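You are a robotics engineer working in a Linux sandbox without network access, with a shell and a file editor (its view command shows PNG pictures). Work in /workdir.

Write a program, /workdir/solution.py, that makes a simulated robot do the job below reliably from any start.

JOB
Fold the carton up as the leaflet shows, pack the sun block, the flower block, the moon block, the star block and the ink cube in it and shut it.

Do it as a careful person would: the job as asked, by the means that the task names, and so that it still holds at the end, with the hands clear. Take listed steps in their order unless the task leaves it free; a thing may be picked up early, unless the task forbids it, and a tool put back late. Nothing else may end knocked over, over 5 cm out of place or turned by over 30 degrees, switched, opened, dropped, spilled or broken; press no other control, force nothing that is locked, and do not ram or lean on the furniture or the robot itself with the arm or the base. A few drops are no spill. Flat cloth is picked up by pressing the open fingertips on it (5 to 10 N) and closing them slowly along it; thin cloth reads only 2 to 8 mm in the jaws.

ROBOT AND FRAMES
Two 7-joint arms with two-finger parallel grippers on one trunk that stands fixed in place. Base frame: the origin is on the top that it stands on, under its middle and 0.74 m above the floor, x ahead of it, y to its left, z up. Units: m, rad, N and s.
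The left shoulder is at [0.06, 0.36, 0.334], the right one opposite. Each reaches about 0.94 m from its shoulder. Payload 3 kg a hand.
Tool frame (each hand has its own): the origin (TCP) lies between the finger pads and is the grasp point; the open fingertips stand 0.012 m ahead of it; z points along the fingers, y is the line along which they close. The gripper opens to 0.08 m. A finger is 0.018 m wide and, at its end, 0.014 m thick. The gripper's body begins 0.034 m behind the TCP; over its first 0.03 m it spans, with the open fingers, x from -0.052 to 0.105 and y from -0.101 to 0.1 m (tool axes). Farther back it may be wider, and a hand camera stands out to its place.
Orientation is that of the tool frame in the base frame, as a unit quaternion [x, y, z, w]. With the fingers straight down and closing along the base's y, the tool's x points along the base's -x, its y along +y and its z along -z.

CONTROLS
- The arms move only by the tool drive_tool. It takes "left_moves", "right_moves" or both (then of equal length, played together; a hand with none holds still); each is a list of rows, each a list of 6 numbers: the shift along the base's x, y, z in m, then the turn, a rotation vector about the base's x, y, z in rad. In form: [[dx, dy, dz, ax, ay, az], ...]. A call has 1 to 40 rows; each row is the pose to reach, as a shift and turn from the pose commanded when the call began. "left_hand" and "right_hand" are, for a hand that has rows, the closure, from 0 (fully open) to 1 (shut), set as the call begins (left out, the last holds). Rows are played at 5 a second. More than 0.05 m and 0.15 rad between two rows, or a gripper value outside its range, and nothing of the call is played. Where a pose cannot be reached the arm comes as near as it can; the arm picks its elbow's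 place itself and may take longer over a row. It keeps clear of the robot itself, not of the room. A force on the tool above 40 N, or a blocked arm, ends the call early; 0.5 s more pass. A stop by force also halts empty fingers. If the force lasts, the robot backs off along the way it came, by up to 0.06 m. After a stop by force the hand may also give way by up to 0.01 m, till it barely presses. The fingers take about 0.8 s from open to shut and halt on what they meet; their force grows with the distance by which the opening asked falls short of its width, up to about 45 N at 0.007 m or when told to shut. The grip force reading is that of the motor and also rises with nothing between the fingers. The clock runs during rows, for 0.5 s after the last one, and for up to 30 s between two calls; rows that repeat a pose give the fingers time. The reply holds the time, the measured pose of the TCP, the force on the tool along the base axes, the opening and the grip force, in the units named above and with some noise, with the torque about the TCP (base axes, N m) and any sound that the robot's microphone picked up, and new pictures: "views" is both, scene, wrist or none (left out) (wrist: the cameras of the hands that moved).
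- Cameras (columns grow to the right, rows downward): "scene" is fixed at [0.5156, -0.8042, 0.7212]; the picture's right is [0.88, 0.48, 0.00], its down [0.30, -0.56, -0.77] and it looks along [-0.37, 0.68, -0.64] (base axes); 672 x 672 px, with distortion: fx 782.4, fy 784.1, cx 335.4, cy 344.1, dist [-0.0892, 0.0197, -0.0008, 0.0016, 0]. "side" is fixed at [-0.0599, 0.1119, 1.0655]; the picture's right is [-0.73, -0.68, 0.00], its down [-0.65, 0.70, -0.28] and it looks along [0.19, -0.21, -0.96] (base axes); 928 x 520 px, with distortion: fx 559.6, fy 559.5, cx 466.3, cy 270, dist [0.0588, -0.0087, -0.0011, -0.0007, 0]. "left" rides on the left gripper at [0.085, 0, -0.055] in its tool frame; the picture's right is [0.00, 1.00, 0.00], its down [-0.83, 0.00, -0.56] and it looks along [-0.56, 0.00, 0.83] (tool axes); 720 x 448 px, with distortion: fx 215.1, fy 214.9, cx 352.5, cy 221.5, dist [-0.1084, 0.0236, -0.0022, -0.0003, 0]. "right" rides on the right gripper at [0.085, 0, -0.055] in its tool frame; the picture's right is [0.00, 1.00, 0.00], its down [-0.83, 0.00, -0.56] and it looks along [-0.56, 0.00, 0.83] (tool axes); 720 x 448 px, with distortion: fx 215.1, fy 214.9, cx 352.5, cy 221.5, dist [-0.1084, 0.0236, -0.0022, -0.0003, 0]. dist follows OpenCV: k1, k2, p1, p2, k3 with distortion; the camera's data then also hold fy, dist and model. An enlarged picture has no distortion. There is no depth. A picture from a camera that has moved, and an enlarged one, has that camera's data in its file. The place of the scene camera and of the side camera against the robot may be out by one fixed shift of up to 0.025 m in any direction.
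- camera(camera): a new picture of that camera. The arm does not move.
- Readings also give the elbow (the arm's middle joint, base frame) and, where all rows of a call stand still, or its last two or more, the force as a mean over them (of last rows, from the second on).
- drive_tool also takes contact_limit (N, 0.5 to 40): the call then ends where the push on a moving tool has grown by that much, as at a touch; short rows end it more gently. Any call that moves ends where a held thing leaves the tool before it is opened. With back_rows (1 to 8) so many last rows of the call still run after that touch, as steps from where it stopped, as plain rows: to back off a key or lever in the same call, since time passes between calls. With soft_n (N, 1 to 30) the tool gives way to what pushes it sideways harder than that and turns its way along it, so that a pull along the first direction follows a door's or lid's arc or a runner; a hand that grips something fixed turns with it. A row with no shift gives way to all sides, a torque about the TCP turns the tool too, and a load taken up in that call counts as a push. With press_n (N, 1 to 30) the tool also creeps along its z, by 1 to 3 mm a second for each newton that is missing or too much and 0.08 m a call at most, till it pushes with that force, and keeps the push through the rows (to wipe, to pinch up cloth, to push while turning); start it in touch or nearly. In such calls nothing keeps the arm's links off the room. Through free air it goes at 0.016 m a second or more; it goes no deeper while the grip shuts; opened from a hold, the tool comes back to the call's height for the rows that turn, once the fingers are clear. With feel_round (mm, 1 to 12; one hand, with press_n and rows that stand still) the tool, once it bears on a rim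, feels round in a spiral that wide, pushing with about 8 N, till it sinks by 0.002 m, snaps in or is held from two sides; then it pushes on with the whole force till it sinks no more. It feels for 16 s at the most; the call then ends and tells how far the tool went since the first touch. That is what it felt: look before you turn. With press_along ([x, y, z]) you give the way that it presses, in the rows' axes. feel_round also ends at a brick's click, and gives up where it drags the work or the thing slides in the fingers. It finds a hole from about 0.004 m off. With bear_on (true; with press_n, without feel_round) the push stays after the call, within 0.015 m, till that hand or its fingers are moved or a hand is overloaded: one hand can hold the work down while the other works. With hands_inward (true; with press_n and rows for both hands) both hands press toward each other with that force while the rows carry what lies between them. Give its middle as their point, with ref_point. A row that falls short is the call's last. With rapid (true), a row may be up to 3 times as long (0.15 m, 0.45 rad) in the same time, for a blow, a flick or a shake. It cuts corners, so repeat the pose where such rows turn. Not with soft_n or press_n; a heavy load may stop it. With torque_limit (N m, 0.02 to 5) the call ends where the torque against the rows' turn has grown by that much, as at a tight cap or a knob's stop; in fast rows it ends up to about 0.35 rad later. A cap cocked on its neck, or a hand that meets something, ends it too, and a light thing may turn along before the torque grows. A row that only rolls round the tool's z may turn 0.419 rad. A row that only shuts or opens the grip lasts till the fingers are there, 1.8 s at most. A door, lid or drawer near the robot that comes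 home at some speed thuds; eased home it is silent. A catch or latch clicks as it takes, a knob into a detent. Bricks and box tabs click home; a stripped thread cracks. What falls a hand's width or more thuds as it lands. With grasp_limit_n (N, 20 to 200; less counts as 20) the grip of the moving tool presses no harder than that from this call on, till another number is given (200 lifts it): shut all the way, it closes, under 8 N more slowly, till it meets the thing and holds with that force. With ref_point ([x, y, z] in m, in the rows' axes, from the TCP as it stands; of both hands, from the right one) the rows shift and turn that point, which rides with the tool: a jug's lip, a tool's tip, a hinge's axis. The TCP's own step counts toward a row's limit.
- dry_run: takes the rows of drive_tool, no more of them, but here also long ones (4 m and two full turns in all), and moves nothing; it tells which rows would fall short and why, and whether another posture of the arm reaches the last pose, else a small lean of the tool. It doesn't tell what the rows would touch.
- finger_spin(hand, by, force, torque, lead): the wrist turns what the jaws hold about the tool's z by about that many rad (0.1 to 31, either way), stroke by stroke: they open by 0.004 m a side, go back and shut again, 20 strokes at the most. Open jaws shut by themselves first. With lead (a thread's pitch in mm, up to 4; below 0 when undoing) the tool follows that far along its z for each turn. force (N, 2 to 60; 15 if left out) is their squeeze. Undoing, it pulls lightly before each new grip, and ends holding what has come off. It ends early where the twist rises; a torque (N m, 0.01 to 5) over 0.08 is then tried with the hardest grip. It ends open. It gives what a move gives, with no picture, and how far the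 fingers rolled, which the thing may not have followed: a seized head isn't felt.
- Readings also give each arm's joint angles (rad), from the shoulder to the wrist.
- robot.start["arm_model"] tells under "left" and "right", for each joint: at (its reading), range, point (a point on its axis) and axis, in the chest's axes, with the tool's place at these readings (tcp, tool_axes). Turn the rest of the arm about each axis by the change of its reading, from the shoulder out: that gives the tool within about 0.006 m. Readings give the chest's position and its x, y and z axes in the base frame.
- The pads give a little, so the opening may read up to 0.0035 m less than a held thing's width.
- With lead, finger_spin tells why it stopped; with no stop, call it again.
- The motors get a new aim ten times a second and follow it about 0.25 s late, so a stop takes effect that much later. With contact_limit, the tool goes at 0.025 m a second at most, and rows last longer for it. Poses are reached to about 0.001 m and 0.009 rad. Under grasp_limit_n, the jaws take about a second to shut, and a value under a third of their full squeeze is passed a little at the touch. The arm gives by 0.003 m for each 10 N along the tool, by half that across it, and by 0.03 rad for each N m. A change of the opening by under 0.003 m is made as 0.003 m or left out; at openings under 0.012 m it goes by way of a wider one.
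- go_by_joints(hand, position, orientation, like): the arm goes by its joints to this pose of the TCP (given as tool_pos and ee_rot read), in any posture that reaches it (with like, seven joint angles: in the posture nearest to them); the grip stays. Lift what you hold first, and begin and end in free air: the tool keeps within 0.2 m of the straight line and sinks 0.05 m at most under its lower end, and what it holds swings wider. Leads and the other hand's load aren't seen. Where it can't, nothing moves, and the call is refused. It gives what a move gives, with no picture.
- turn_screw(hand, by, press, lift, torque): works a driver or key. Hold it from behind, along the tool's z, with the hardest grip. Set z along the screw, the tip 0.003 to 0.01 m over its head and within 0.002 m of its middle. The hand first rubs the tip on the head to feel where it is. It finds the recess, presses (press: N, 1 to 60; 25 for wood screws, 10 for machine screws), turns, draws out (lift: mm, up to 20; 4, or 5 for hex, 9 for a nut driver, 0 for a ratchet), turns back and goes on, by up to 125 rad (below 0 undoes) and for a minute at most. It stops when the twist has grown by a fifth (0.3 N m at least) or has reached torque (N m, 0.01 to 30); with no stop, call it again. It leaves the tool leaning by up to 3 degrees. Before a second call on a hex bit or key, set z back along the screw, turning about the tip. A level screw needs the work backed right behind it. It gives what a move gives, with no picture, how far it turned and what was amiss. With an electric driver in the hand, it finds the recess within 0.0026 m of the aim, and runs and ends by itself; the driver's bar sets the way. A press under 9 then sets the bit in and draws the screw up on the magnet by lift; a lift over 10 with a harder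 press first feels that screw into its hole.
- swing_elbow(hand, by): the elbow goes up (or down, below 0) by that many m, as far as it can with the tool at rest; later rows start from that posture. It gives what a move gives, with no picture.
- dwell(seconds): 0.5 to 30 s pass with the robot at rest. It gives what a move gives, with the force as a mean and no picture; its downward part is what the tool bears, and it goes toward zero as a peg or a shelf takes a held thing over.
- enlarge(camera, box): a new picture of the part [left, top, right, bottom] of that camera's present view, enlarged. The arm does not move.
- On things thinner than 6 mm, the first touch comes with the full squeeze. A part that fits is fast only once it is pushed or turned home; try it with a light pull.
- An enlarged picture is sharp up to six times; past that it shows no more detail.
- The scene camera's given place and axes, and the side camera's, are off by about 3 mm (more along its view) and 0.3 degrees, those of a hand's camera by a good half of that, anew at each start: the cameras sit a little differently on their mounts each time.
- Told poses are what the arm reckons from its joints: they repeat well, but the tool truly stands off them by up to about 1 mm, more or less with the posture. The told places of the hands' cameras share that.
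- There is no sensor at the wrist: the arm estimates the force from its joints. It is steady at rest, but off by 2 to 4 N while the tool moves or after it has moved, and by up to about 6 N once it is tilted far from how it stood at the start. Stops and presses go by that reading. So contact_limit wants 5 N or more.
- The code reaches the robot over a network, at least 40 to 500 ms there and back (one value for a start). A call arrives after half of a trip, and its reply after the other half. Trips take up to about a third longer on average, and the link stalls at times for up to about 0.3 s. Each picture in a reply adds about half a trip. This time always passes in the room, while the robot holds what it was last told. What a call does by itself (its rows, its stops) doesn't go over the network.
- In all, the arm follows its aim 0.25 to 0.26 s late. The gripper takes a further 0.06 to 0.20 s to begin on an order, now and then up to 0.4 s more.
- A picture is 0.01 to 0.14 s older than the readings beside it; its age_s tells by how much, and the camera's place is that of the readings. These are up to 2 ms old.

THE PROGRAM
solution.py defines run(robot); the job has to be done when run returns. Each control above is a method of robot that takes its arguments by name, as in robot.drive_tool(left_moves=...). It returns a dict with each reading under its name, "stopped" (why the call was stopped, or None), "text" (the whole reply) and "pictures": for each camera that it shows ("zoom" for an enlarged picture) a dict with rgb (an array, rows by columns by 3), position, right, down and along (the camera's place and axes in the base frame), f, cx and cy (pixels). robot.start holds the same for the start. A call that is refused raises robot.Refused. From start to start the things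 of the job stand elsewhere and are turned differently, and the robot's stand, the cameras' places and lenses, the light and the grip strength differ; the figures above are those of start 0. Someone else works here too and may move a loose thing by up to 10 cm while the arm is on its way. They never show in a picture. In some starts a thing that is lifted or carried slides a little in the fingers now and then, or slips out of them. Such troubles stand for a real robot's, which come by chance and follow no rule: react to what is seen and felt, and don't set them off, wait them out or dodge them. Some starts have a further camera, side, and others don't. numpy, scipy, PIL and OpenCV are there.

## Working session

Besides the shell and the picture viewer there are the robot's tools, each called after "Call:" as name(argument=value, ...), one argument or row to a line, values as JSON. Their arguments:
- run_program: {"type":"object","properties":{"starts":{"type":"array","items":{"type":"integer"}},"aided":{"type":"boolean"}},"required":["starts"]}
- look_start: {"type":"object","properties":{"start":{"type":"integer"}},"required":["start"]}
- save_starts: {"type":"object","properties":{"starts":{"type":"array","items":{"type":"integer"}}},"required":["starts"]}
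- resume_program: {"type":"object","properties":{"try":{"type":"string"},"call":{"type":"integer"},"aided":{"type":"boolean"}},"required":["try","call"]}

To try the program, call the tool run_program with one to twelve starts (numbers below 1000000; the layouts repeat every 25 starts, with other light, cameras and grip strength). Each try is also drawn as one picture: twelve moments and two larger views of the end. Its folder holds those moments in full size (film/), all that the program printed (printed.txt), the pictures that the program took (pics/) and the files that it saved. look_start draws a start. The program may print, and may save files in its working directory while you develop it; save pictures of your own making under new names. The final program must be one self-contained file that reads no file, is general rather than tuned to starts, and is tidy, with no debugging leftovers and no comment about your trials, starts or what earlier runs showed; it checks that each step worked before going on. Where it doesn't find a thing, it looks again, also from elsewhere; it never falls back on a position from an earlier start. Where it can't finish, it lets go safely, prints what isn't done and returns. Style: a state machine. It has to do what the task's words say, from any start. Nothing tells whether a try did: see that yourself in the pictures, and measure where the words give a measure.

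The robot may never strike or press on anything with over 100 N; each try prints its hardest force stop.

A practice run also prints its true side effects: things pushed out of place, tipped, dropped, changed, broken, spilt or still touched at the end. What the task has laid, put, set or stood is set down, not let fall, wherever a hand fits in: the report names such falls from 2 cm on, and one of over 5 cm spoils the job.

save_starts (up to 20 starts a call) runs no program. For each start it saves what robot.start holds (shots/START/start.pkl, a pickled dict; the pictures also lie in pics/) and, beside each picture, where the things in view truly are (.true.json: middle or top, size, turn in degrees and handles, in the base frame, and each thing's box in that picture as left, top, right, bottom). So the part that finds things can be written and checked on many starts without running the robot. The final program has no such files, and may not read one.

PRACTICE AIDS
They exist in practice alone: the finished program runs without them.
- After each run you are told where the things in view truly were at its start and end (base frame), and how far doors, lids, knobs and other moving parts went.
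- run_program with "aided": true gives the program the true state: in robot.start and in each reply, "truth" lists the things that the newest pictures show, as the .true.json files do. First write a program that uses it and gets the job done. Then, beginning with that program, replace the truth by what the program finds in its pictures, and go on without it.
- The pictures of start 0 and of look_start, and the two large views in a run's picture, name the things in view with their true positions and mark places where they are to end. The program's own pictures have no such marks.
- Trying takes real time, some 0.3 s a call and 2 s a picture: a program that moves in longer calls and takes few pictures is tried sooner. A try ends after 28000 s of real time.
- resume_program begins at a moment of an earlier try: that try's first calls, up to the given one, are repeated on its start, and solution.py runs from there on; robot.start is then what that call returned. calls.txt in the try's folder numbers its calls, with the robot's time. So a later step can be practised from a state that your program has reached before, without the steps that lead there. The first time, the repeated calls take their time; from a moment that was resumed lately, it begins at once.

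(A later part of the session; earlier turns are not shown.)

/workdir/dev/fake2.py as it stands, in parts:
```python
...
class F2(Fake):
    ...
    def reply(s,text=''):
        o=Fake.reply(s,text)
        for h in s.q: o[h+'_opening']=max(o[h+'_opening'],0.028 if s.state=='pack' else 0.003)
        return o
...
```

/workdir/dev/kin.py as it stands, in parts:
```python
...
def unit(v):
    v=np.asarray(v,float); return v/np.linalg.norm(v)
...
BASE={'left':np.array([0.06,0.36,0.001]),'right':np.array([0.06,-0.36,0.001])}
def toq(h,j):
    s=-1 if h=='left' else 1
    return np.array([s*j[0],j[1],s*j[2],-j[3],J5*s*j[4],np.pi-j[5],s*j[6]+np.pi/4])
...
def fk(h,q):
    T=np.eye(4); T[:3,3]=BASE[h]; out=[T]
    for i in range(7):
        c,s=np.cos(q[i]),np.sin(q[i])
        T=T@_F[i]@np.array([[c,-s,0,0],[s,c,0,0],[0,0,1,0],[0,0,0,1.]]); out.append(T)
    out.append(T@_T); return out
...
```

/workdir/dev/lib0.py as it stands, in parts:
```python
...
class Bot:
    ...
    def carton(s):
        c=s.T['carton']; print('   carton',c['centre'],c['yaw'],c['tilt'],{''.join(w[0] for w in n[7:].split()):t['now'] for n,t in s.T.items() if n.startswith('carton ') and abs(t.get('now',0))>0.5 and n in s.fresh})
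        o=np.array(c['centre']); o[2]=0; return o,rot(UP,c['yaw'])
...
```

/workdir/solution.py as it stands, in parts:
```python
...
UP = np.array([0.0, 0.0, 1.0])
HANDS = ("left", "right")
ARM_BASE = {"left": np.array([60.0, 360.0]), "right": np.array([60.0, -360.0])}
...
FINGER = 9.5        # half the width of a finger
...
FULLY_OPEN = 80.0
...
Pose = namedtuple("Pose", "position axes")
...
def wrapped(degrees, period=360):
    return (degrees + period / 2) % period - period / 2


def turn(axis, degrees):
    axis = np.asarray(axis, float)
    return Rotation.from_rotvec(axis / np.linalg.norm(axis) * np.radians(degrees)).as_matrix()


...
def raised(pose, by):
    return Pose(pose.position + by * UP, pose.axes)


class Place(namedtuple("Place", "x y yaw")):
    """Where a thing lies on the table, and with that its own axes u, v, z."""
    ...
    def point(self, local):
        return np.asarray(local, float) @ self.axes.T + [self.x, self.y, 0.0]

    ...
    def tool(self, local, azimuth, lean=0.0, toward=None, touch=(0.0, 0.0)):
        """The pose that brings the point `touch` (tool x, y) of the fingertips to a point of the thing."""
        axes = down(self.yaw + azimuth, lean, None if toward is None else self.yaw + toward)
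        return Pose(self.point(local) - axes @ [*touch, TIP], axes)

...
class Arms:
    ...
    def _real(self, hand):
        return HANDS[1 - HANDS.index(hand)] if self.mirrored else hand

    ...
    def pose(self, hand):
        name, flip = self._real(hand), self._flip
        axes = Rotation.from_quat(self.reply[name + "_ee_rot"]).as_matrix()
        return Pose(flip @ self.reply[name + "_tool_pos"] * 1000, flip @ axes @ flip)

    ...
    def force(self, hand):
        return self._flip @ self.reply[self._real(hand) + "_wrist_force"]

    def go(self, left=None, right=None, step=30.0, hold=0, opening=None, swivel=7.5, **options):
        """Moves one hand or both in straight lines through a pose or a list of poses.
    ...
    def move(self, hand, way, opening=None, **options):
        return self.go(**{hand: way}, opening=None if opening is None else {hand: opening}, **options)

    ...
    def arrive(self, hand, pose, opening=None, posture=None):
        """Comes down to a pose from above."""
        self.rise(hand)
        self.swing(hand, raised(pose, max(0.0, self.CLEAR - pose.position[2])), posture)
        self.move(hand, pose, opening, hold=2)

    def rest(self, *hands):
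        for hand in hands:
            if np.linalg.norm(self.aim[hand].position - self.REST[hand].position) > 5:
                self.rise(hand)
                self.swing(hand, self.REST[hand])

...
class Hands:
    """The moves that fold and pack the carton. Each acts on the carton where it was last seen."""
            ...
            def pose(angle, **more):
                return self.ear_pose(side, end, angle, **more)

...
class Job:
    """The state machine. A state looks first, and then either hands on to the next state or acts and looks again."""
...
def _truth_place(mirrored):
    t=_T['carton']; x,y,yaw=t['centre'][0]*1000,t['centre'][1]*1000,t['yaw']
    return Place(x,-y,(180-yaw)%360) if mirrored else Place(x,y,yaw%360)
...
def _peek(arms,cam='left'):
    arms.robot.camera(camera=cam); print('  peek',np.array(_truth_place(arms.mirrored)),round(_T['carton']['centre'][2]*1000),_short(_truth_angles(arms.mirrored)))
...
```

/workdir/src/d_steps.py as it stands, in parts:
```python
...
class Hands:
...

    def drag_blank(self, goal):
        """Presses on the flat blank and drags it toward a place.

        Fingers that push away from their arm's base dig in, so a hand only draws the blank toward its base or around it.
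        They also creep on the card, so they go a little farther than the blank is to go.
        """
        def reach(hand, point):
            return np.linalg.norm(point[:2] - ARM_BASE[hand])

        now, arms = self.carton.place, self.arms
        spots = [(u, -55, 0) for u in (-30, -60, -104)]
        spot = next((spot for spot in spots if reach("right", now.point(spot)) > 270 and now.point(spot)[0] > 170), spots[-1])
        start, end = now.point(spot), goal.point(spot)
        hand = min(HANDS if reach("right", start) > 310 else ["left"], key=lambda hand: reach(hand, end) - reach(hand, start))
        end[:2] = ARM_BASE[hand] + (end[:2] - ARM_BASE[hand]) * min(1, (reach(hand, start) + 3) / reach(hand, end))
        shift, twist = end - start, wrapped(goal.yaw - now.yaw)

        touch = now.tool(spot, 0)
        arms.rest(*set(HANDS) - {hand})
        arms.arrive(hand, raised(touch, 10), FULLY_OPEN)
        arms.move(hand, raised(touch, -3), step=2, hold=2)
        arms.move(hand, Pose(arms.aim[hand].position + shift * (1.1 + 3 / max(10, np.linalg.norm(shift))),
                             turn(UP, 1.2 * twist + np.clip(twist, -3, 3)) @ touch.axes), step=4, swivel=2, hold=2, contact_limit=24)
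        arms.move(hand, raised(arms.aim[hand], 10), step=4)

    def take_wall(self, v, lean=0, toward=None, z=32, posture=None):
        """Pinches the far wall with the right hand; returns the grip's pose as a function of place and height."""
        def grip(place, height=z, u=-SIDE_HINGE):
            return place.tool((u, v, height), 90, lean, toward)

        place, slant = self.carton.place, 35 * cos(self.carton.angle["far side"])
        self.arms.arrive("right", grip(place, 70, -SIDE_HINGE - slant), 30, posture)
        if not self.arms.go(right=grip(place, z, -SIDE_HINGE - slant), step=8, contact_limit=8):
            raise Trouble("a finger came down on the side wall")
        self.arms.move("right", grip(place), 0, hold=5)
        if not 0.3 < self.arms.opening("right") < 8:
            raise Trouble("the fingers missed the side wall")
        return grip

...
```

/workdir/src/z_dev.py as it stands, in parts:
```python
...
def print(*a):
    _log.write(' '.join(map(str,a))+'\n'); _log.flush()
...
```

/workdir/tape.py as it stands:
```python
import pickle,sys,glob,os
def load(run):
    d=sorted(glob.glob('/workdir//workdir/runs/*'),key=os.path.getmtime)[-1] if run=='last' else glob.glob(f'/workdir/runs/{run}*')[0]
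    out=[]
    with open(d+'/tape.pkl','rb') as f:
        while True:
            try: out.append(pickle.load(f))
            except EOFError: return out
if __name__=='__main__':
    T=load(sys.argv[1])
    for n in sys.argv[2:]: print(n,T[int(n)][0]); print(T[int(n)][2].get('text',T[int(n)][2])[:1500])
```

```bash
cd /workdir; for d in $(ls -d runs/* | tail -4); do ./lg $(basename $d) | awk '{k=$0; sub(/^#[0-9]+ /,"",k); if(k!=p)print; p=k}'; done
```

```text
/workdir/runs/076_start101
#0 STATE survey
#4   truth [144. 151. 356.] 
#5   truth [ 144. -151.  184.] 
#5 STATE clear_leaflet
#8 STATE clear_tray
#20 STATE place_blank
#23   truth [ 144. -151.  184.] 
#27 drive r=181,92,16 F=2,-1,2 op=80 STOP stopped in row 5 (right hand): the force on the tool changed by as much as was asked; the commanded pose now lies on the
#31   truth [ 156. -148.  183.] 
#35 drive r=207,84,15 F=-2,-0,0 op=80 STOP stopped in row 9 (right hand): the force on the tool changed by as much as was asked; the commanded pose now lies on the
#39   truth [ 179. -140.  181.] 
#43 drive r=210,84,15 F=1,-1,3 op=80 STOP stopped in row 3 (right hand): the force on the tool changed by as much as was asked; the commanded pose now lies on the
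#47   truth [ 183. -139.  181.] 
#51 drive r=250,70,15 F=1,-2,1 op=80 STOP stopped in row 13 (right hand): the force on the tool changed by as much as was asked; the commanded pose now lies on th
#55   truth [ 218. -127.  179.] 
#59 drive r=268,67,15 F=3,0,1 op=80 STOP stopped in row 7 (right hand): the force on the tool changed by as much as was asked; the commanded pose now lies on the
#63   truth [ 239. -122.  179.] 
#71   truth [ 256. -121.  181.] 
#71 STATE fold_sides
#103   truth [ 217. -121.  181.] fs=12
#103 Traceback (most recent call last):
#103   File "solution.py", line 1025, in run
#103   File "solution.py", line 951, in run
#103   File "solution.py", line 862, in fold_sides
#103 <run_path>.Trouble: sides
/workdir/runs/076_start105
#0 STATE survey
#4   truth [ 183. -108.  214.] 
#4 STATE clear_leaflet
#17 STATE clear_tray
#29 STATE place_blank
#32   truth [ 183. -108.  214.] 
#37 drive r=188,-51,15 F=-1,0,1 op=80 STOP stopped in row 5 (right hand): the force on the tool changed by as much as was asked; the commanded pose now lies on the
#42   truth [ 189. -110.  212.] 
#47 drive r=191,-50,15 F=1,1,0 op=80 STOP stopped in row 4 (right hand): the force on the tool changed by as much as was asked; the commanded pose now lies on the
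#52   truth [ 194. -112.  211.] 
#57 drive r=205,-56,16 F=1,-0,1 op=80 STOP stopped in row 6 (right hand): the force on the tool passed its limit at 40 N (the readings are from after the stop); th
#62   truth [ 200. -115.  208.] 
#67 drive r=203,-53,15 F=-3,-2,11 op=80 STOP stopped in row 3 (right hand): the force on the tool passed its limit at 40 N (the readings are from after the stop); th
#72   truth [ 201. -115.  208.] 
#77 drive r=204,-53,15 F=-1,0,-0 op=80 STOP stopped in row 3 (right hand): the force on the tool passed its limit at 40 N (the readings are from after the stop); th
#82   truth [ 202. -116.  207.] 
#87 drive r=210,-55,15 F=-0,-0,1 op=80 STOP stopped in row 4 (right hand): the force on the tool changed by as much as was asked; the commanded pose now lies on the
#92   truth [ 208. -118.  205.] 
#97 drive r=216,-56,16 F=-0,1,2 op=80 STOP stopped in row 3 (right hand): the force on the tool changed by as much as was asked; the commanded pose now lies on the
#102   truth [ 211. -120.  203.] 
#107 drive r=234,-66,16 F=0,1,0 op=80 STOP stopped in row 7 (right hand): the force on the tool changed by as much as was asked; the commanded pose now lies on the
#108 too often place_blank
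/workdir/runs/076_start120
#0 STATE survey
#4   truth [244. -93. 195.] 
#4 STATE clear_leaflet
#17 STATE clear_tray
#29 STATE place_blank
#32   truth [244. -93. 195.] 
#37 drive r=282,-63,15 F=0,-1,1 op=80 STOP stopped in row 12 (right hand): the force on the tool changed by as much as was asked; the commanded pose now lies on th
#42   truth [ 254. -111.  190.] 
#52   truth [ 255. -117.  187.] 
#62   truth [ 254. -120.  186.] 
#72   truth [ 254. -120.  184.] 
#82   truth [ 252. -120.  183.] 
#82 STATE fold_sides
#114   truth [ 253. -119.  180.] fs=81 ns=80
#114 STATE fold_ears
#125   truth [260. -40. 180.] fs=81 ns=80
#148   truth [257. -39. 181.] fs=74 ffe=87 ns=73 nfe=89
#159   truth [278. -12. 180.] fs=81 ffe=87 ns=73 nfe=89
#182   truth [279. -12. 180.] fs=77 ffe=87 fbe=84 ns=81 nfe=89 nbe=90
#182 STATE fold_front
#213 drive l=262,-48,64 F=-4,2,17 op=0 heard: click, click
#219   truth [ 263. -114.  180.] fw=89 wt=86 iw=93 fs=89 ffe=90 fbe=83 ns=89 nfe=90 nbe=89
#219 STATE fold_wings
#230   truth [252.  55. 180.] fw=89 wt=86 iw=93 fs=89 ffe=90 fbe=83 ns=89 nfe=90 nbe=89
#262   truth [257.  58. 179.] fw=89 wt=86 iw=93 fs=89 ffe=90 fbe=83 fw=94 ns=89 nfe=90 nbe=89 nw=88
#262 STATE fold_back
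#273   truth [255. -39. 185.] fw=89 wt=86 iw=93 fs=90 ffe=90 fbe=83 fw=94 ns=89 nfe=90 nbe=89 nw=88
#287   truth [280. -51. 195.] fw=89 wt=86 iw=93 bw=30 fs=90 ffe=90 fbe=85 fw=94 ns=89 nfe=90 nbe=89 nw=88
#287 STATE fold_flap
#298   truth [280. -52. 195.] fw=89 wt=86 iw=93 bw=31 f=68 fs=90 ffe=90 fbe=85 fw=94 ns=89 nfe=90 nbe=89 nw=88
#298 STATE pack
#300   truth [280. -52. 195.] fw=89 wt=86 iw=93 bw=31 f=68 fs=90 ffe=90 fbe=85 fw=94 ns=89 nfe=90 nbe=89 nw=88
#365 STATE shut
#390   truth [273. -50. 194.] fw=89 wt=86 iw=93 bw=87 l=91 f=88 fs=90 ffe=90 fbe=89 fw=94 ns=89 nfe=90 nbe=90 nw=88
#390 STATE put_back
#400   truth [196. -69. 194.] fw=89 wt=86 iw=93 bw=87 l=91 f=88 fs=90 ffe=90 fbe=89 fw=94 ns=89 nfe=90 nbe=90 nw=88
#400 STATE return_tray
#412 STATE return_leaflet
/workdir/runs/076_start124
#0 STATE survey
#4   truth [169. 130.  15.] 
#5   truth [ 169. -130.  165.] 
#5 STATE clear_leaflet
#8 STATE clear_tray
#20 STATE place_blank
#23   truth [ 169. -130.  165.] 
#31   truth [ 246. -117.  175.] 
#41   truth [ 254. -120.  182.] 
#41 STATE fold_sides
#73   truth [ 212. -123.  181.] fs=13 ns=2
#73 Traceback (most recent call last):
#73   File "solution.py", line 1025, in run
#73   File "solution.py", line 951, in run
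#73   File "solution.py", line 862, in fold_sides
#73 <run_path>.Trouble: sides
```

```bash
cd /workdir && ./lg 076_start124 41 73 | cut -c1-150; cat dev/kin.py | head -60
```

```text
/workdir/runs/076_start124
#41 enlar
  truth [ 254. -120.  182.] 
STATE fold_sides
#42 go_by r=130,144,140 F=2,1,4 op=80
#43 drive r=131,144,138 F=2,1,4 op=48
#44 go_by l=399,135,140 F=-1,1,1 op=80
#45 drive l=399,135,138 F=-1,0,1 op=48
#46 drive l=400,135,19 F=-1,0,2 op=48 r=109,145,19 F=1,-0,3 op=48
#47 drive l=401,135,11 F=-0,-0,0 op=48 r=109,146,12 F=-1,-1,7 op=48
#48 drive l=393,136,18 F=4,-0,-0 op=48 r=116,145,19 F=-4,0,0 op=48
#49 drive l=390,140,18 F=5,-1,0 op=48 r=113,140,18 F=-4,0,2 op=48
#50 drive l=390,140,26 F=5,-0,0 op=48 r=113,140,27 F=-3,-0,-1 op=48
#51 drive l=391,140,27 F=12,1,1 op=48 r=114,140,27 F=-12,-2,0 op=48
#52 drive l=390,140,27 F=17,1,1 op=48 r=114,140,26 F=-17,-2,1 op=48
#53 drive l=388,140,28 F=18,2,3 op=48 r=115,140,26 F=-18,-2,1 op=48
#54 dwell
#55 drive l=395,140,12 F=-1,-1,0 op=48 r=109,140,13 F=1,-1,2 op=48
#56 drive l=379,140,40 F=8,1,6 op=48 r=125,140,39 F=-11,1,4 op=48
#57 dwell
#58 drive l=390,140,16 F=-1,1,0 op=48 r=115,141,18 F=-1,0,2 op=48
#59 drive l=343,140,49 F=1,1,1 op=48
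#60 drive l=317,140,35 F=0,-0,1 op=48
#61 dwell
#62 drive l=357,141,50 F=-1,0,1 op=48
#63 drive l=350,140,15 F=1,1,3 op=48
#64 drive r=161,141,51 F=-1,-0,2 op=48
#65 drive r=187,140,36 F=-1,-1,2 op=48
#66 dwell
#67 drive r=147,140,52 F=2,0,2 op=48
#68 drive l=363,140,89 F=-0,-1,1 op=48 r=143,140,92 F=2,0,2 op=48
#69 drive l=363,139,140 F=-0,0,1 op=48
#70 go_by l=350,480,330 F=-1,1,2 op=48
#71 drive r=142,140,140 F=-1,1,2 op=48
#72 go_by r=278,150,260 F=-0,-0,1 op=48
#73 enlar
import numpy as np, cv2
from scipy.spatial.transform import Rotation as Rot
np.set_printoptions(precision=3,suppress=True,linewidth=200)
def unit(v):
    v=np.asarray(v,float); return v/np.linalg.norm(v)
def rot(axis,deg): return Rot.from_rotvec(unit(axis)*np.radians(deg)).as_matrix()
def frame(z,x):
    z=unit(z); x=unit(np.asarray(x,float)-z*(z@x)); return np.c_[x,np.cross(z,x),z]
UP=np.array([0,0,1.])
def down(az,lean=0,lean_az=None):
    a=np.radians(az); R=frame([0,0,-1],[np.cos(a),np.sin(a),0])
    if lean:
        b=np.radians(az if lean_az is None else lean_az); R=rot([-np.sin(b),np.cos(b),0],lean)@R
    return R
DH=[(0,0.333,0),(0,0,-90),(0,0.316,90),(0.0825,0,90),(-0.0825,0.384,-90),(0,0,90),(0.088,0,90)]
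LO=np.array([-2.862,-1.728,-2.862,-3.037,-2.862,0.0175,-2.862]); HI=np.array([2.862,1.728,2.862,-0.105,2.862,3.717,2.862])
BASE={'left':np.array([0.06,0.36,0.001]),'right':np.array([0.06,-0.36,0.001])}
def toq(h,j):
    s=-1 if h=='left' else 1
    return np.array([s*j[0],j[1],s*j[2],-j[3],J5*s*j[4],np.pi-j[5],s*j[6]+np.pi/4])
def toj(h,q):
    s=-1 if h=='left' else 1
    return np.array([s*q[0],q[1],s*q[2],-q[3],J5*s*q[4],np.pi-q[5],s*(q[6]-np.pi/4)])
J5=1
_F=[]
for a,d,al in DH:
    c,s=np.cos(np.radians(al)),np.sin(np.radians(al))
    _F.append(np.array([[1,0,0,a],[0,c,-s,-s*d],[0,s,c,c*d],[0,0,0,1.]]))
_T=np.eye(4); _T[:3,:3]=rot(UP,135); _T[2,3]=0.207
def fk(h,q):
    T=np.eye(4); T[:3,3]=BASE[h]; out=[T]
    for i in range(7):
        c,s=np.cos(q[i]),np.sin(q[i])
        T=T@_F[i]@np.array([[c,-s,0,0],[s,c,0,0],[0,0,1,0],[0,0,0,1.]]); out.append(T)
    out.append(T@_T); return out
def rv(R):
    v=np.array([R[2,1]-R[1,2],R[0,2]-R[2,0],R[1,0]-R[0,1]])/2; s=np.linalg.norm(v); c=(np.trace(R)-1)/2
    return v*np.arctan2(s,c)/s if s>1e-9 else v
def jac(F):
    z=np.array([T[:3,2] for T in F[1:8]]); p=np.array([T[:3,3] for T in F[1:8]])
    return np.r_[np.cross(z,F[8][:3,3]-p).T,z.T]
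def ik(h,p,R,q,it=60,lim=True):
    q=q.copy()
    for k in range(it):
        F=fk(h,q); e=np.r_[p-F[8][:3,3],rv(R@F[8][:3,:3].T)]
        if np.linalg.norm(e)<1e-5: return q,True
        J=jac(F); d=J.T@np.linalg.solve(J@J.T+1e-4*np.eye(6),e)
        q=q+d*min(1,0.4/np.abs(d).max())
        if lim: q=np.clip(q,LO,HI)
    return q,np.linalg.norm(e)<1e-3
def cap(a,b,r,r2=None):
    a,b=np.array(a,float),np.array(b,float); n=max(1,int(np.ceil(np.linalg.norm(b-a)/(0.6*r)))); r2=r if r2 is None else r2
    return [[*(a+(b-a)*k/n),r+(r2-r)*k/n] for k in range(n+1)]
def box(x,y,z,r):
    g=[np.linspace(a+r,b-r,max(1,int(np.ceil((b-a-2*r)/r))+1)) if b-a>2*r else [(a+b)/2] for a,b in (x,y,z)]
    return [[i,j,k,r*1.1] for i in g[0] for j in g[1] for k in g[2]]
SPH=[cap((0,0,0.03),(0,0,0.1),0.072,0.062)+cap((-0.1,0.04,0.03),(-0.1,-0.04,0.03),0.055)+cap((-0.05,0.03,0.04),(-0.05,-0.03,0.04),0.055),
 cap((0,0,-0.17),(0,-0.02,-0.09),0.057)+cap((0,-0.02,-0.09),(0,-0.075,0),0.057)+cap((0,-0.075,0),(0,-0.03,0),0.057),
 cap((0,0,0.03),(0,0,0.075),0.057)+cap((0,0,0.075),(0,-0.09,0.02),0.057)+cap((0,-0.09,0.02),(0,-0.17,0),0.057),
 cap((0,0,-0.11),(0.02,0.01,-0.06),0.057)+cap((0.02,0.01,-0.06),(0.0825,0.056,0),0.057),
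```

View /workdir/runs/076_start124/film.png

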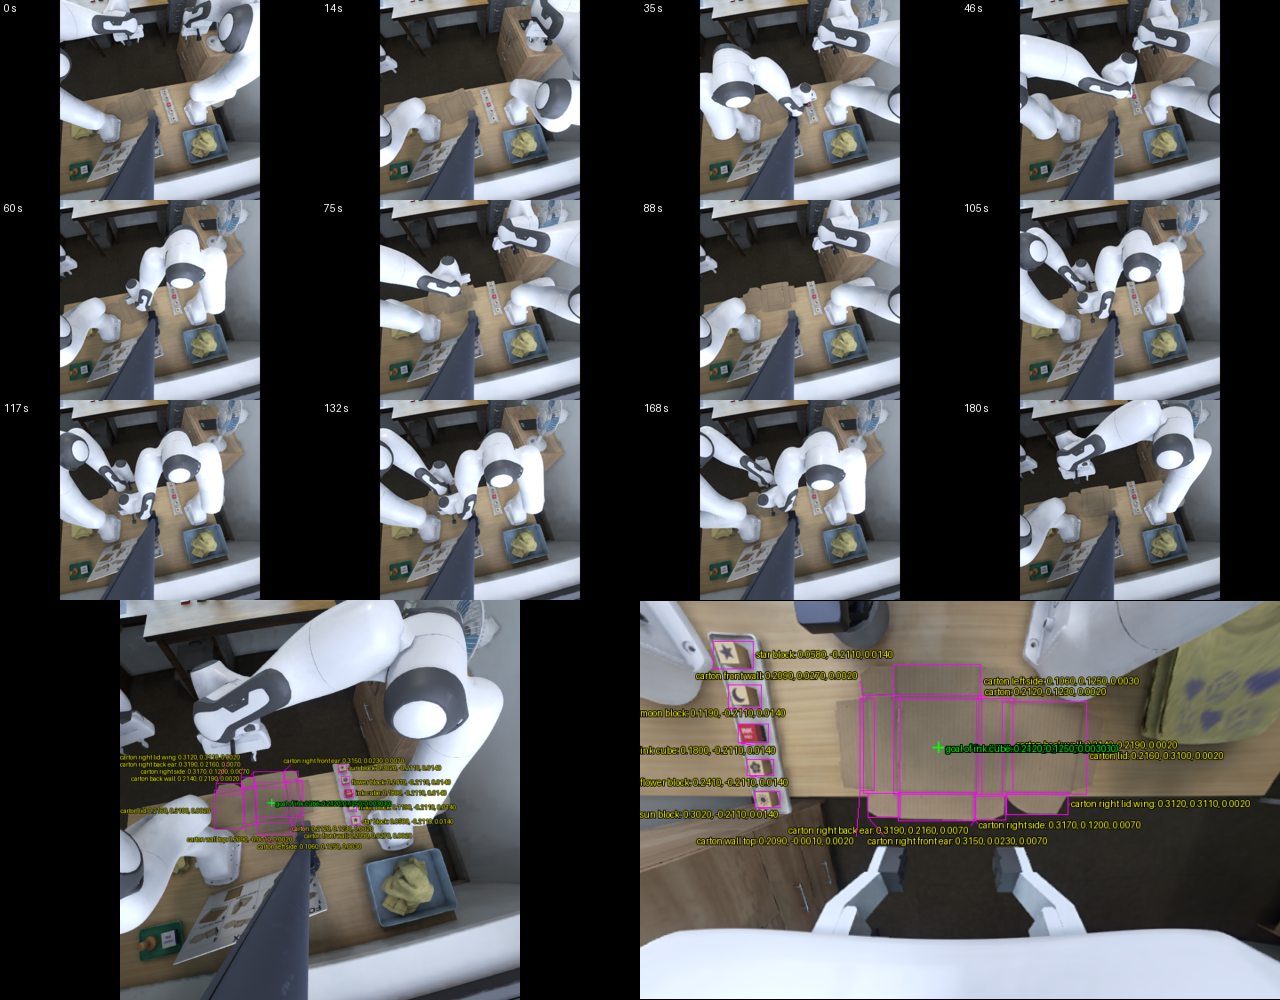

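```bash
cd /workdir && cat > dev/an1.py <<'E'
import sys; sys.path[:0]=['/workdir','/workdir/dev']
from kin import *
from tape import load
import glob
for run in ['059','071_start104','071_start105','071_start120','071_start122','075','076_start105','076_start120','076_start101','076_start124']:
    T=load(run)
    for i,(n,kw,o) in enumerate(T):
        if n!='drive_tool' or 'refused' in o: continue
        for h in ('left','right'):
            m=kw.get(h+'_moves'); p=T[i-1][2]
            if m is None or 'refused' in p or len([k for k in kw if 'moves' in k])>1: continue
            d=np.array(m[-1][:3])
            if p[h+'_tool_pos'][2]<0.0175 and p[h+'_wrist_force'][2]>7 and np.linalg.norm(d)>0.012 and abs(d[2])<1e-4:
                j=p[h+'_joint angles']; F=fk(h,toq(h,j)); off=unit((F[7][:3,3]-F[6][:3,3])[:2]); rad=unit((F[8][:3,3]-BASE[h])[:2]); dd=unit(d[:2])
                print(run,i,h[0],np.round(np.array(p[h+'_tool_pos'][:2])*1000),'len %.0f off %.2f cross %.2f rad %.2f'%(np.linalg.norm(d)*1000,off@dd,np.cross(np.r_[off,0],np.r_[dd,0])[2],rad@dd),'q3 %.2f q5 %.2f q6 %.2f'%(j[2],j[4],j[5]),'STOP' if o['stopped'] else '')
E
python3 dev/an1.py | awk '{print}' | sort -k9,9 -s | head -70
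```

```text
071_start104 55 l [360. -80.] len 17 off -0.95 cross 0.32 rad -0.94 q3 0.01 q5 -0.01 q6 0.34 
071_start104 46 l [ 241. -161.] len 157 off -0.31 cross 0.95 rad -0.35 q3 -0.04 q5 0.07 q6 0.37 Traceback (most recent call last):
  File "/workdir/dev/an1.py", line 13, in <module>
    if p[h+'_tool_pos'][2]<0.0175 and p[h+'_wrist_force'][2]>7 and np.linalg.norm(d)>0.012 and abs(d[2])<1e-4:
       ~^^^^^^^^^^^^^^^
KeyError: 'right_tool_pos'
```

```bash
cd /workdir && sed -i "s/if m is None or 'refused' in p or/if m is None or h+'_tool_pos' not in p or/; s/for run in \['059',/for run in ['059',/" dev/an1.py && python3 dev/an1.py 2>&1 | head -70; python3 - <<'E'
from tape import load
T=load('071_start104'); print([ (i,T[i][0],list(T[i][2])[:12]) for i in (44,45)])
E
```

```text
071_start104 46 l [ 241. -161.] len 157 off -0.31 cross 0.95 rad -0.35 q3 -0.04 q5 0.07 q6 0.37 
071_start104 55 l [360. -80.] len 17 off -0.95 cross 0.32 rad -0.94 q3 0.01 q5 -0.01 q6 0.34 
071_start105 36 l [238.  -4.] len 146 off 0.78 cross 0.63 rad 0.80 q3 0.02 q5 -0.06 q6 0.10 STOP
071_start120 36 l [330. -14.] len 64 off 0.98 cross -0.20 rad 0.99 q3 -0.03 q5 0.05 q6 0.21 STOP
071_start122 36 l [245. -80.] len 123 off 0.27 cross 0.96 rad 0.26 q3 -0.00 q5 0.01 q6 0.24 
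075 38 r [319. -63.] len 40 off -0.81 cross -0.58 rad -0.76 q3 0.02 q5 -0.12 q6 0.08 
075 43 r [319. -93.] len 40 off 0.78 cross 0.62 rad 0.72 q3 0.01 q5 -0.13 q6 0.04 STOP
075 48 r [319. -92.] len 40 off -0.78 cross -0.62 rad -0.72 q3 0.01 q5 -0.13 q6 0.04 
075 53 r [ 319. -118.] len 40 off 0.76 cross 0.65 rad 0.68 q3 -0.00 q5 -0.14 q6 0.00 STOP
075 58 r [ 320. -116.] len 40 off -0.76 cross -0.65 rad -0.68 q3 0.00 q5 -0.14 q6 0.01 
075 63 r [ 322. -146.] len 40 off 0.72 cross 0.70 rad 0.63 q3 -0.02 q5 -0.15 q6 -0.03 STOP
075 68 r [ 322. -146.] len 30 off -0.70 cross 0.72 rad -0.78 q3 -0.02 q5 -0.15 q6 -0.03 
075 73 r [ 296. -145.] len 30 off 0.67 cross -0.74 rad 0.74 q3 -0.03 q5 -0.13 q6 -0.07 STOP
075 78 r [ 294. -145.] len 30 off -0.67 cross 0.74 rad -0.74 q3 -0.04 q5 -0.13 q6 -0.07 
075 83 r [ 269. -145.] len 30 off 0.65 cross -0.76 rad 0.70 q3 -0.04 q5 -0.09 q6 -0.11 STOP
075 92 l [ 274. -147.] len 40 off 0.93 cross -0.36 rad 0.92 q3 0.02 q5 -0.04 q6 0.37 
075 97 l [ 274. -178.] len 40 off -0.94 cross 0.34 rad -0.93 q3 0.02 q5 -0.04 q6 0.43 
075 102 l [ 276. -148.] len 40 off 0.93 cross -0.37 rad 0.92 q3 0.02 q5 -0.03 q6 0.38 STOP
075 107 l [ 278. -181.] len 40 off -0.94 cross 0.35 rad -0.93 q3 0.02 q5 -0.03 q6 0.43 
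075 112 l [ 278. -154.] len 30 off -0.37 cross -0.93 rad -0.39 q3 0.01 q5 -0.03 q6 0.39 
075 117 l [ 254. -155.] len 30 off 0.34 cross 0.94 rad 0.35 q3 0.01 q5 -0.02 q6 0.38 
075 122 l [ 279. -153.] len 30 off -0.38 cross -0.92 rad -0.39 q3 0.01 q5 -0.02 q6 0.39 
075 127 l [ 256. -156.] len 30 off 0.34 cross 0.94 rad 0.35 q3 0.01 q5 -0.01 q6 0.38 STOP
075 132 l [ 266. -155.] len 40 off 0.99 cross -0.12 rad 0.93 q3 0.26 q5 -0.38 q6 0.41 STOP
075 137 l [ 266. -158.] len 40 off -0.99 cross 0.12 rad -0.93 q3 0.25 q5 -0.38 q6 0.41 
075 142 l [ 266. -125.] len 40 off 0.99 cross -0.12 rad 0.92 q3 0.25 q5 -0.39 q6 0.36 STOP
075 147 l [ 267. -149.] len 40 off -0.99 cross 0.12 rad -0.93 q3 0.25 q5 -0.38 q6 0.40 
075 152 l [ 267. -113.] len 30 off -0.13 cross -0.99 rad -0.40 q3 0.24 q5 -0.39 q6 0.34 
075 157 l [ 245. -113.] len 30 off 0.09 cross 1.00 rad 0.36 q3 0.23 q5 -0.39 q6 0.32 
075 162 l [ 271. -115.] len 30 off -0.14 cross -0.99 rad -0.41 q3 0.24 q5 -0.38 q6 0.34 
075 167 l [ 249. -114.] len 30 off 0.10 cross 0.99 rad 0.37 q3 0.23 q5 -0.38 q6 0.33 STOP
076_start105 37 r [177. -46.] len 110 off -0.52 cross -0.85 rad -0.11 q3 -0.03 q5 -0.57 q6 -0.02 STOP
076_start105 47 r [185. -47.] len 101 off -0.49 cross -0.87 rad -0.10 q3 -0.02 q5 -0.55 q6 -0.01 STOP
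076_start105 57 r [191. -49.] len 94 off -0.47 cross -0.88 rad -0.09 q3 -0.02 q5 -0.53 q6 -0.01 STOP
076_start105 67 r [201. -52.] len 84 off -0.44 cross -0.90 rad -0.07 q3 -0.01 q5 -0.52 q6 -0.01 STOP
076_start105 77 r [202. -52.] len 83 off -0.43 cross -0.90 rad -0.07 q3 -0.01 q5 -0.50 q6 -0.01 STOP
076_start105 87 r [204. -53.] len 80 off -0.45 cross -0.89 rad -0.06 q3 -0.02 q5 -0.54 q6 -0.01 STOP
076_start105 97 r [212. -56.] len 72 off -0.41 cross -0.91 rad -0.04 q3 -0.02 q5 -0.50 q6 -0.01 STOP
076_start105 107 r [217. -57.] len 65 off -0.36 cross -0.93 rad -0.03 q3 -0.01 q5 -0.45 q6 -0.01 STOP
076_start120 37 r [259. -32.] len 47 off -0.44 cross -0.90 rad -0.40 q3 0.01 q5 -0.06 q6 0.07 STOP
076_start120 47 r [274. -52.] len 20 off -0.49 cross -0.87 rad -0.41 q3 0.01 q5 -0.12 q6 0.04 
076_start101 27 r [170.  94.] len 128 off -0.09 cross -1.00 rad -0.09 q3 -0.00 q5 0.00 q6 0.22 STOP
076_start101 35 r [183.  92.] len 114 off -0.11 cross -0.99 rad -0.08 q3 0.02 q5 -0.04 q6 0.22 STOP
076_start101 43 r [208.  84.] len 86 off 0.06 cross -1.00 rad -0.04 q3 -0.07 q5 0.14 q6 0.22 STOP
076_start101 51 r [212.  84.] len 81 off 0.06 cross -1.00 rad -0.03 q3 -0.06 q5 0.13 q6 0.22 STOP
076_start101 59 r [249.  72.] len 39 off 0.12 cross -0.99 rad 0.06 q3 -0.04 q5 0.09 q6 0.23 STOP
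076_start101 67 r [270.  67.] len 16 off 0.28 cross -0.96 rad 0.23 q3 -0.03 q5 0.07 q6 0.23 
076_start124 27 r [212.  85.] len 82 off 0.08 cross -1.00 rad -0.03 q3 -0.07 q5 0.15 q6 0.23 
[(44, 'drive_tool', ['stopped', 'text', 't', 'left_tool_pos', 'left_ee_rot', 'left_wrist_force', 'left_mean force', 'left_ft_torque', 'left_opening', 'left_grasp_force', 'left_joint angles', 'left_elbow']), (45, 'drive_tool', ['stopped', 'text', 't', 'left_tool_pos', 'left_ee_rot', 'left_wrist_force', 'left_mean force', 'left_ft_torque', 'left_opening', 'left_grasp_force', 'left_joint angles', 'left_elbow'])]
```

```bash
cd /workdir && cat > dev/p1.py <<'E'
def _drag(self,goal):
    arms=self.arms; M=arms.mirrored
    def trial(hand,spot,depth,lean,step,shift,twist=0,quiet=False,**kw):
        now=_truth_place(M); start=now.tool((*spot,0),0,lean,180,(-FINGER if lean else 0,0)); s=f'TRIAL {hand} {spot} d{depth} lean{lean} step{step} {shift} {twist} {kw}'
        arms.move(hand,raised(start,12),80,hold=3)
        arms.move(hand,raised(start,3-depth),step=2,hold=2); a=arms.aim[hand]; s+=f' F={arms.force(hand)[2]:.0f} q={np.round(arms.reply[arms._real(hand)+"_joint angles"],1)[4:6]}'
        try: s+=str(arms.move(hand,Pose(a.position+np.array([*shift,0]),turn(UP,twist)@a.axes),step=step,swivel=2,hold=0,**kw)); s+=f' F={arms.force(hand)}'
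        except Trouble as e: s+=' STOPPED'
        if kw: arms.aim[hand]=arms.pose(hand)
        arms.move(hand,raised(arms.aim[hand],15),step=4); _peek(arms,arms._real(hand)); new=_truth_place(M)
        if not quiet: print(s,'moved',(new.point((*spot,0))-now.point((*spot,0)))[:2],new.yaw-now.yaw)
    S=(-30,-55); home=self.carton.place.point((*S,0))+[15,0,0]
    arms.arrive('left',raised(self.carton.place.tool((*S,0),0),10),80)
    for depth,lean,step,kw in ((6,25,4,{}),(6,12,4,{}),(2,0,4,dict(press_n=8)),(3,0,2,{}),(6,0,1,{})):
        for k in range(3):
            trial('left',S,depth,lean,step,(60,10) if step>1 else (35,5),**kw)
            d=home-_truth_place(M).point((*S,0))
            if np.linalg.norm(d)>8: trial('left',S,6,0,4,tuple(d[:2].round()*1.2),quiet=True)
    raise SystemExit
Hands.drag_blank=_drag
E
./mk 076_start101 23; cat dev/p1.py >> solution.py
```

```text
ok ('/workdir/runs/076_start101/tape.pkl',23)
```

Call:
resume_program(
  try="076_start101",
  call=23,
  aided=true,
)

```text
start 101: the program ran to its end; ended at 371 s after 152 calls; force stops 2, the hardest at 40 N; side effects: order tray was pushed out of place; picture: runs/077_start101/film.png
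truly, at the start (base frame, m): carton middle [0.144, 0.151, 0.002], turned -4.0 degrees; sun block middle [0.251, -0.142, 0.014], turned 88.0 degrees; carton inside top [0.144, 0.153, 0.003], turned -4.0 degrees; flower block middle [0.19, -0.14, 0.014], turned 88.0 degrees; moon block middle [0.068, -0.134, 0.014], turned 88.0 degrees; star block middle [0.007, -0.132, 0.014], turned 88.0 degrees; ink cube middle [0.129, -0.137, 0.014], turned 88.0 degrees; desk fan vanes middle [0.65, -0.733, 0.325], turned to 0.0 degrees (shut 0.0, open 180.0); desk fan speed dial middle [0.65, -0.705, 0.107], turned to 0.0 degrees (shut 0.0, open 120.0); carton right front ear middle [0.243, 0.047, 0.002], turned to -0.0 degrees (shut 90.0, open 0.0); desk fan middle [0.65, -0.775, 0.26], turned 180.0 degrees; carton right side middle [0.25, 0.144, 0.002], turned to -0.0 degrees (shut 90.0, open 0.0)
truly, at the end (base frame, m): carton middle [0.162, 0.153, 0.002], turned -8.0 degrees; sun block middle [0.302, -0.213, 0.014], turned 90.0 degrees; carton inside top [0.162, 0.155, 0.003], turned -8.0 degrees; flower block middle [0.241, -0.212, 0.014], turned 90.0 degrees; moon block middle [0.119, -0.212, 0.014], turned 90.0 degrees; star block middle [0.058, -0.212, 0.014], turned 90.0 degrees; ink cube middle [0.18, -0.212, 0.014], turned 90.0 degrees; carton front wall middle [0.148, 0.058, 0.002], turned to -0.0 degrees (shut 90.0, open 0.0); carton wall top middle [0.144, 0.03, 0.002], turned to 0.8 degrees (shut 90.0, open 0.0); carton right front ear middle [0.253, 0.042, 0.002], turned to 0.0 degrees (shut 90.0, open 0.0); carton right side middle [0.267, 0.139, 0.002], turned to 0.1 degrees (shut 90.0, open 0.0); carton inner wall middle [0.141, 0.003, 0.002], turned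 to 0.0 degrees (shut 90.0, open 0.0); carton left front ear middle [0.043, 0.072, 0.002], turned to 0.0 degrees (shut 90.0, open 0.0); carton left side middle [0.057, 0.168, 0.002], turned to 0.2 degrees (shut 90.0, open 0.0); carton back wall middle [0.175, 0.249, 0.002], turned to -0.0 degrees (shut 90.0, open 0.0); carton right back ear middle [0.28, 0.233, 0.002], turned to 0.1 degrees (shut 90.0, open 0.0)
truly, parts that move: desk fan vanes turns from 0 (shut) to 180 (open) degrees: 0 at the start, 0 to 0 on the way, 0 at the end; desk fan speed dial turns from 0 (shut) to 120 (open) degrees: 0 at the start, 0 to 0 on the way, 0 at the end; carton right front ear turns from 90 (shut) to 0 (open) degrees: -0 at the start, -0 to -0 on the way, 0 at the end; carton right side turns from 90 (shut) to 0 (open) degrees: -0 at the start, -0 to 0.2 on the way, 0.1 at the end; carton inner wall turns from 90 (shut) to 0 (open) degrees: 0 at the start, 0 to 0 on the way, 0 at the end; carton wall top turns from 90 (shut) to 0 (open) degrees: -0 at the start, -0 to 0.8 on the way, 0.8 at the end; carton front wall turns from 90 (shut) to 0 (open) degrees: -0 at the start, -0 to -0 on the way, -0 at the end; carton right lid wing turns from 90 (shut) to 0 (open) degrees: 0 at the start, 0 to 0 on the way, 0 at the end
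```

```bash
cd /workdir && sed -n '/=== live/,$p' $(ls -d runs/*|tail -1)/log.txt | grep  "TRIAL\|Error\|REFU\|Trouble\|STOP " | cut -c1-170
```

```text
TRIAL left (-30, -55) d6 lean25 step4 (60, 10) 0 {} F=13 q=[0.4 0.5]True F=[-6.2 -1.1 12.8] moved [57.   8.1] -2.0
TRIAL left (-30, -55) d6 lean25 step4 (60, 10) 0 {} F=14 q=[0.4 0.5]True F=[-7.9 -0.4 13.4] moved [56.   9.1] -2.0
TRIAL left (-30, -55) d6 lean25 step4 (60, 10) 0 {} F=16 q=[0.4 0.5]True F=[-6.3 -1.8 12.7] moved [56.   8.1] -2.0
TRIAL left (-30, -55) d6 lean12 step4 (60, 10) 0 {} F=14 q=[0.2 0.3]True F=[-5.7  0.9 12.1] moved [55.   9.1] -2.0
#68 drive r=226,89,17 F=0,0,1 op=80 STOP stopped in row 15 (right hand): the force on the tool passed its limit at 40 N (the readings are from after the stop); t
TRIAL left (-30, -55) d6 lean12 step4 (60, 10) 0 {} F=14 q=[0.2 0.3] STOPPED moved [44.   5.6] -1.0
TRIAL left (-30, -55) d6 lean12 step4 (60, 10) 0 {} F=15 q=[0.2 0.3]True F=[-5.   0.  12.9] moved [56.   7.2] -2.0
TRIAL left (-30, -55) d2 lean0 step4 (60, 10) 0 {'press_n': 8} F=5 q=[-0.   0.2]True F=[-2.9  0.5  9.5] moved [48.   5.8] -3.0
TRIAL left (-30, -55) d2 lean0 step4 (60, 10) 0 {'press_n': 8} F=11 q=[-0.   0.2]True F=[-3.8  0.6  5.3] moved [48.   4.7] -3.0
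TRIAL left (-30, -55) d2 lean0 step4 (60, 10) 0 {'press_n': 8} F=9 q=[-0.   0.2]True F=[-2.9 -0.7  5.5] moved [47.   6.7] -3.0
TRIAL left (-30, -55) d3 lean0 step2 (60, 10) 0 {} F=11 q=[-0.   0.2]True F=[-4.9  0.7 11.4] moved [56.   6.1] -2.0
TRIAL left (-30, -55) d3 lean0 step2 (60, 10) 0 {} F=11 q=[-0.   0.2]True F=[-4.4 -1.2 11.8] moved [57.   7.1] -2.0
#133 drive r=206,94,16 F=3,-1,3 op=80 STOP stopped in row 11 (right hand): the force on the tool passed its limit at 40 N (the readings are from after the stop); t
TRIAL left (-30, -55) d3 lean0 step2 (60, 10) 0 {} F=5 q=[-0.   0.2]True F=[-4.2  3.5  7.8] moved [47.   6.1] -2.0
TRIAL left (-30, -55) d6 lean0 step1 (35, 5) 0 {} F=14 q=[-0.   0.2]True F=[-4.9 -0.4 11.1] moved [33.  3.] 0.0
TRIAL left (-30, -55) d6 lean0 step1 (35, 5) 0 {} F=15 q=[-0.   0.2]True F=[-6.3 -0.5 12.3] moved [33.  4.] 0.0
TRIAL left (-30, -55) d6 lean0 step1 (35, 5) 0 {} F=14 q=[-0.   0.2]True F=[-5.7 -1.1 12.9] moved [33.   2.6] -1.0
```

```bash
cd /workdir && python3 - <<'E'
s=open('src/d_steps.py').read()
a=s.index('    def drag_blank'); b=s.index('    def take_wall')
s=s[:a]+'''    def drag_blank(self, goal):
        """Presses on the flat blank and drags it toward a place.

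        Fingers that are pushed ahead dig in, so they trail behind the wrist and never move away from their arm's base.
        """
        def reach(hand, point):
            return np.linalg.norm(point[:2] - ARM_BASE[hand])

        now, arms = self.carton.place, self.arms
        spots = [(u, -55, 0) for u in (-30, -60, -104)]
        spot = next((spot for spot in spots if reach("right", now.point(spot)) > 270 and now.point(spot)[0] > 170), spots[-1])
        start, end = now.point(spot), goal.point(spot)
        hand = min(HANDS if reach("right", start) > 350 else ["left"], key=lambda hand: reach(hand, end) - reach(hand, start))
        end[:2] = ARM_BASE[hand] + (end[:2] - ARM_BASE[hand]) * min(1, (reach(hand, start) + 3) / reach(hand, end))
        lean = 26 if end[0] > start[0] else 0

        def fingers(point, yaw, z):
            return Place(*point[:2], yaw).tool((0, 0, z), 0, lean, 180, (-FINGER, 0))

        # The fingers creep on the card, so they go a little farther than the blank is to go.
        end += (end - start) * (0.04 + 2 / max(10, np.linalg.norm(end - start)))
        twist = wrapped(goal.yaw - now.yaw)
        arms.rest(*set(HANDS) - {hand})
        arms.arrive(hand, fingers(start, now.yaw, 12), FULLY_OPEN)
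        arms.move(hand, fingers(start, now.yaw, -3), step=2, hold=2)
        arms.move(hand, fingers(end, now.yaw + 1.1 * twist + np.clip(twist, -3, 3), -3), step=3.5, swivel=1.5, hold=2, contact_limit=24)
        arms.move(hand, raised(arms.aim[hand], 10), step=4)

'''+s[b:]
open('src/d_steps.py','w').write(s)
E
./mk; ./fk 5 20 7 4 18 22 11 9 2>&1 | grep "drag\|end\|Error" | cut -c1-200; cat >> solution.py <<'E'
def _stop(self): raise SystemExit
Job.fold_sides=_stop
E
```

```text
ok None
28 drag_blank  l=[175,-47,28] q=[1.2,0.4,0.0,2.5,1.3,0.4,0.6] | l flip 19@3/6
29 drag_blank  l=[175,-47,13] q=[1.2,0.4,0.1,2.5,1.4,0.4,0.5] | l flip 18@7/10
30 drag_blank  l=[259,-15,13] q=[1.2,0.5,-0.2,2.4,0.7,0.7,0.3] | l flip 19@0/29
end 5 339 calls 604 s
end 20 341 calls 602 s
end 7 340 calls 619 s
end 4 340 calls 616 s
end 18 339 calls 610 s
end 22 339 calls 613 s
end 11 340 calls 617 s
end 9 339 calls 605 s
```

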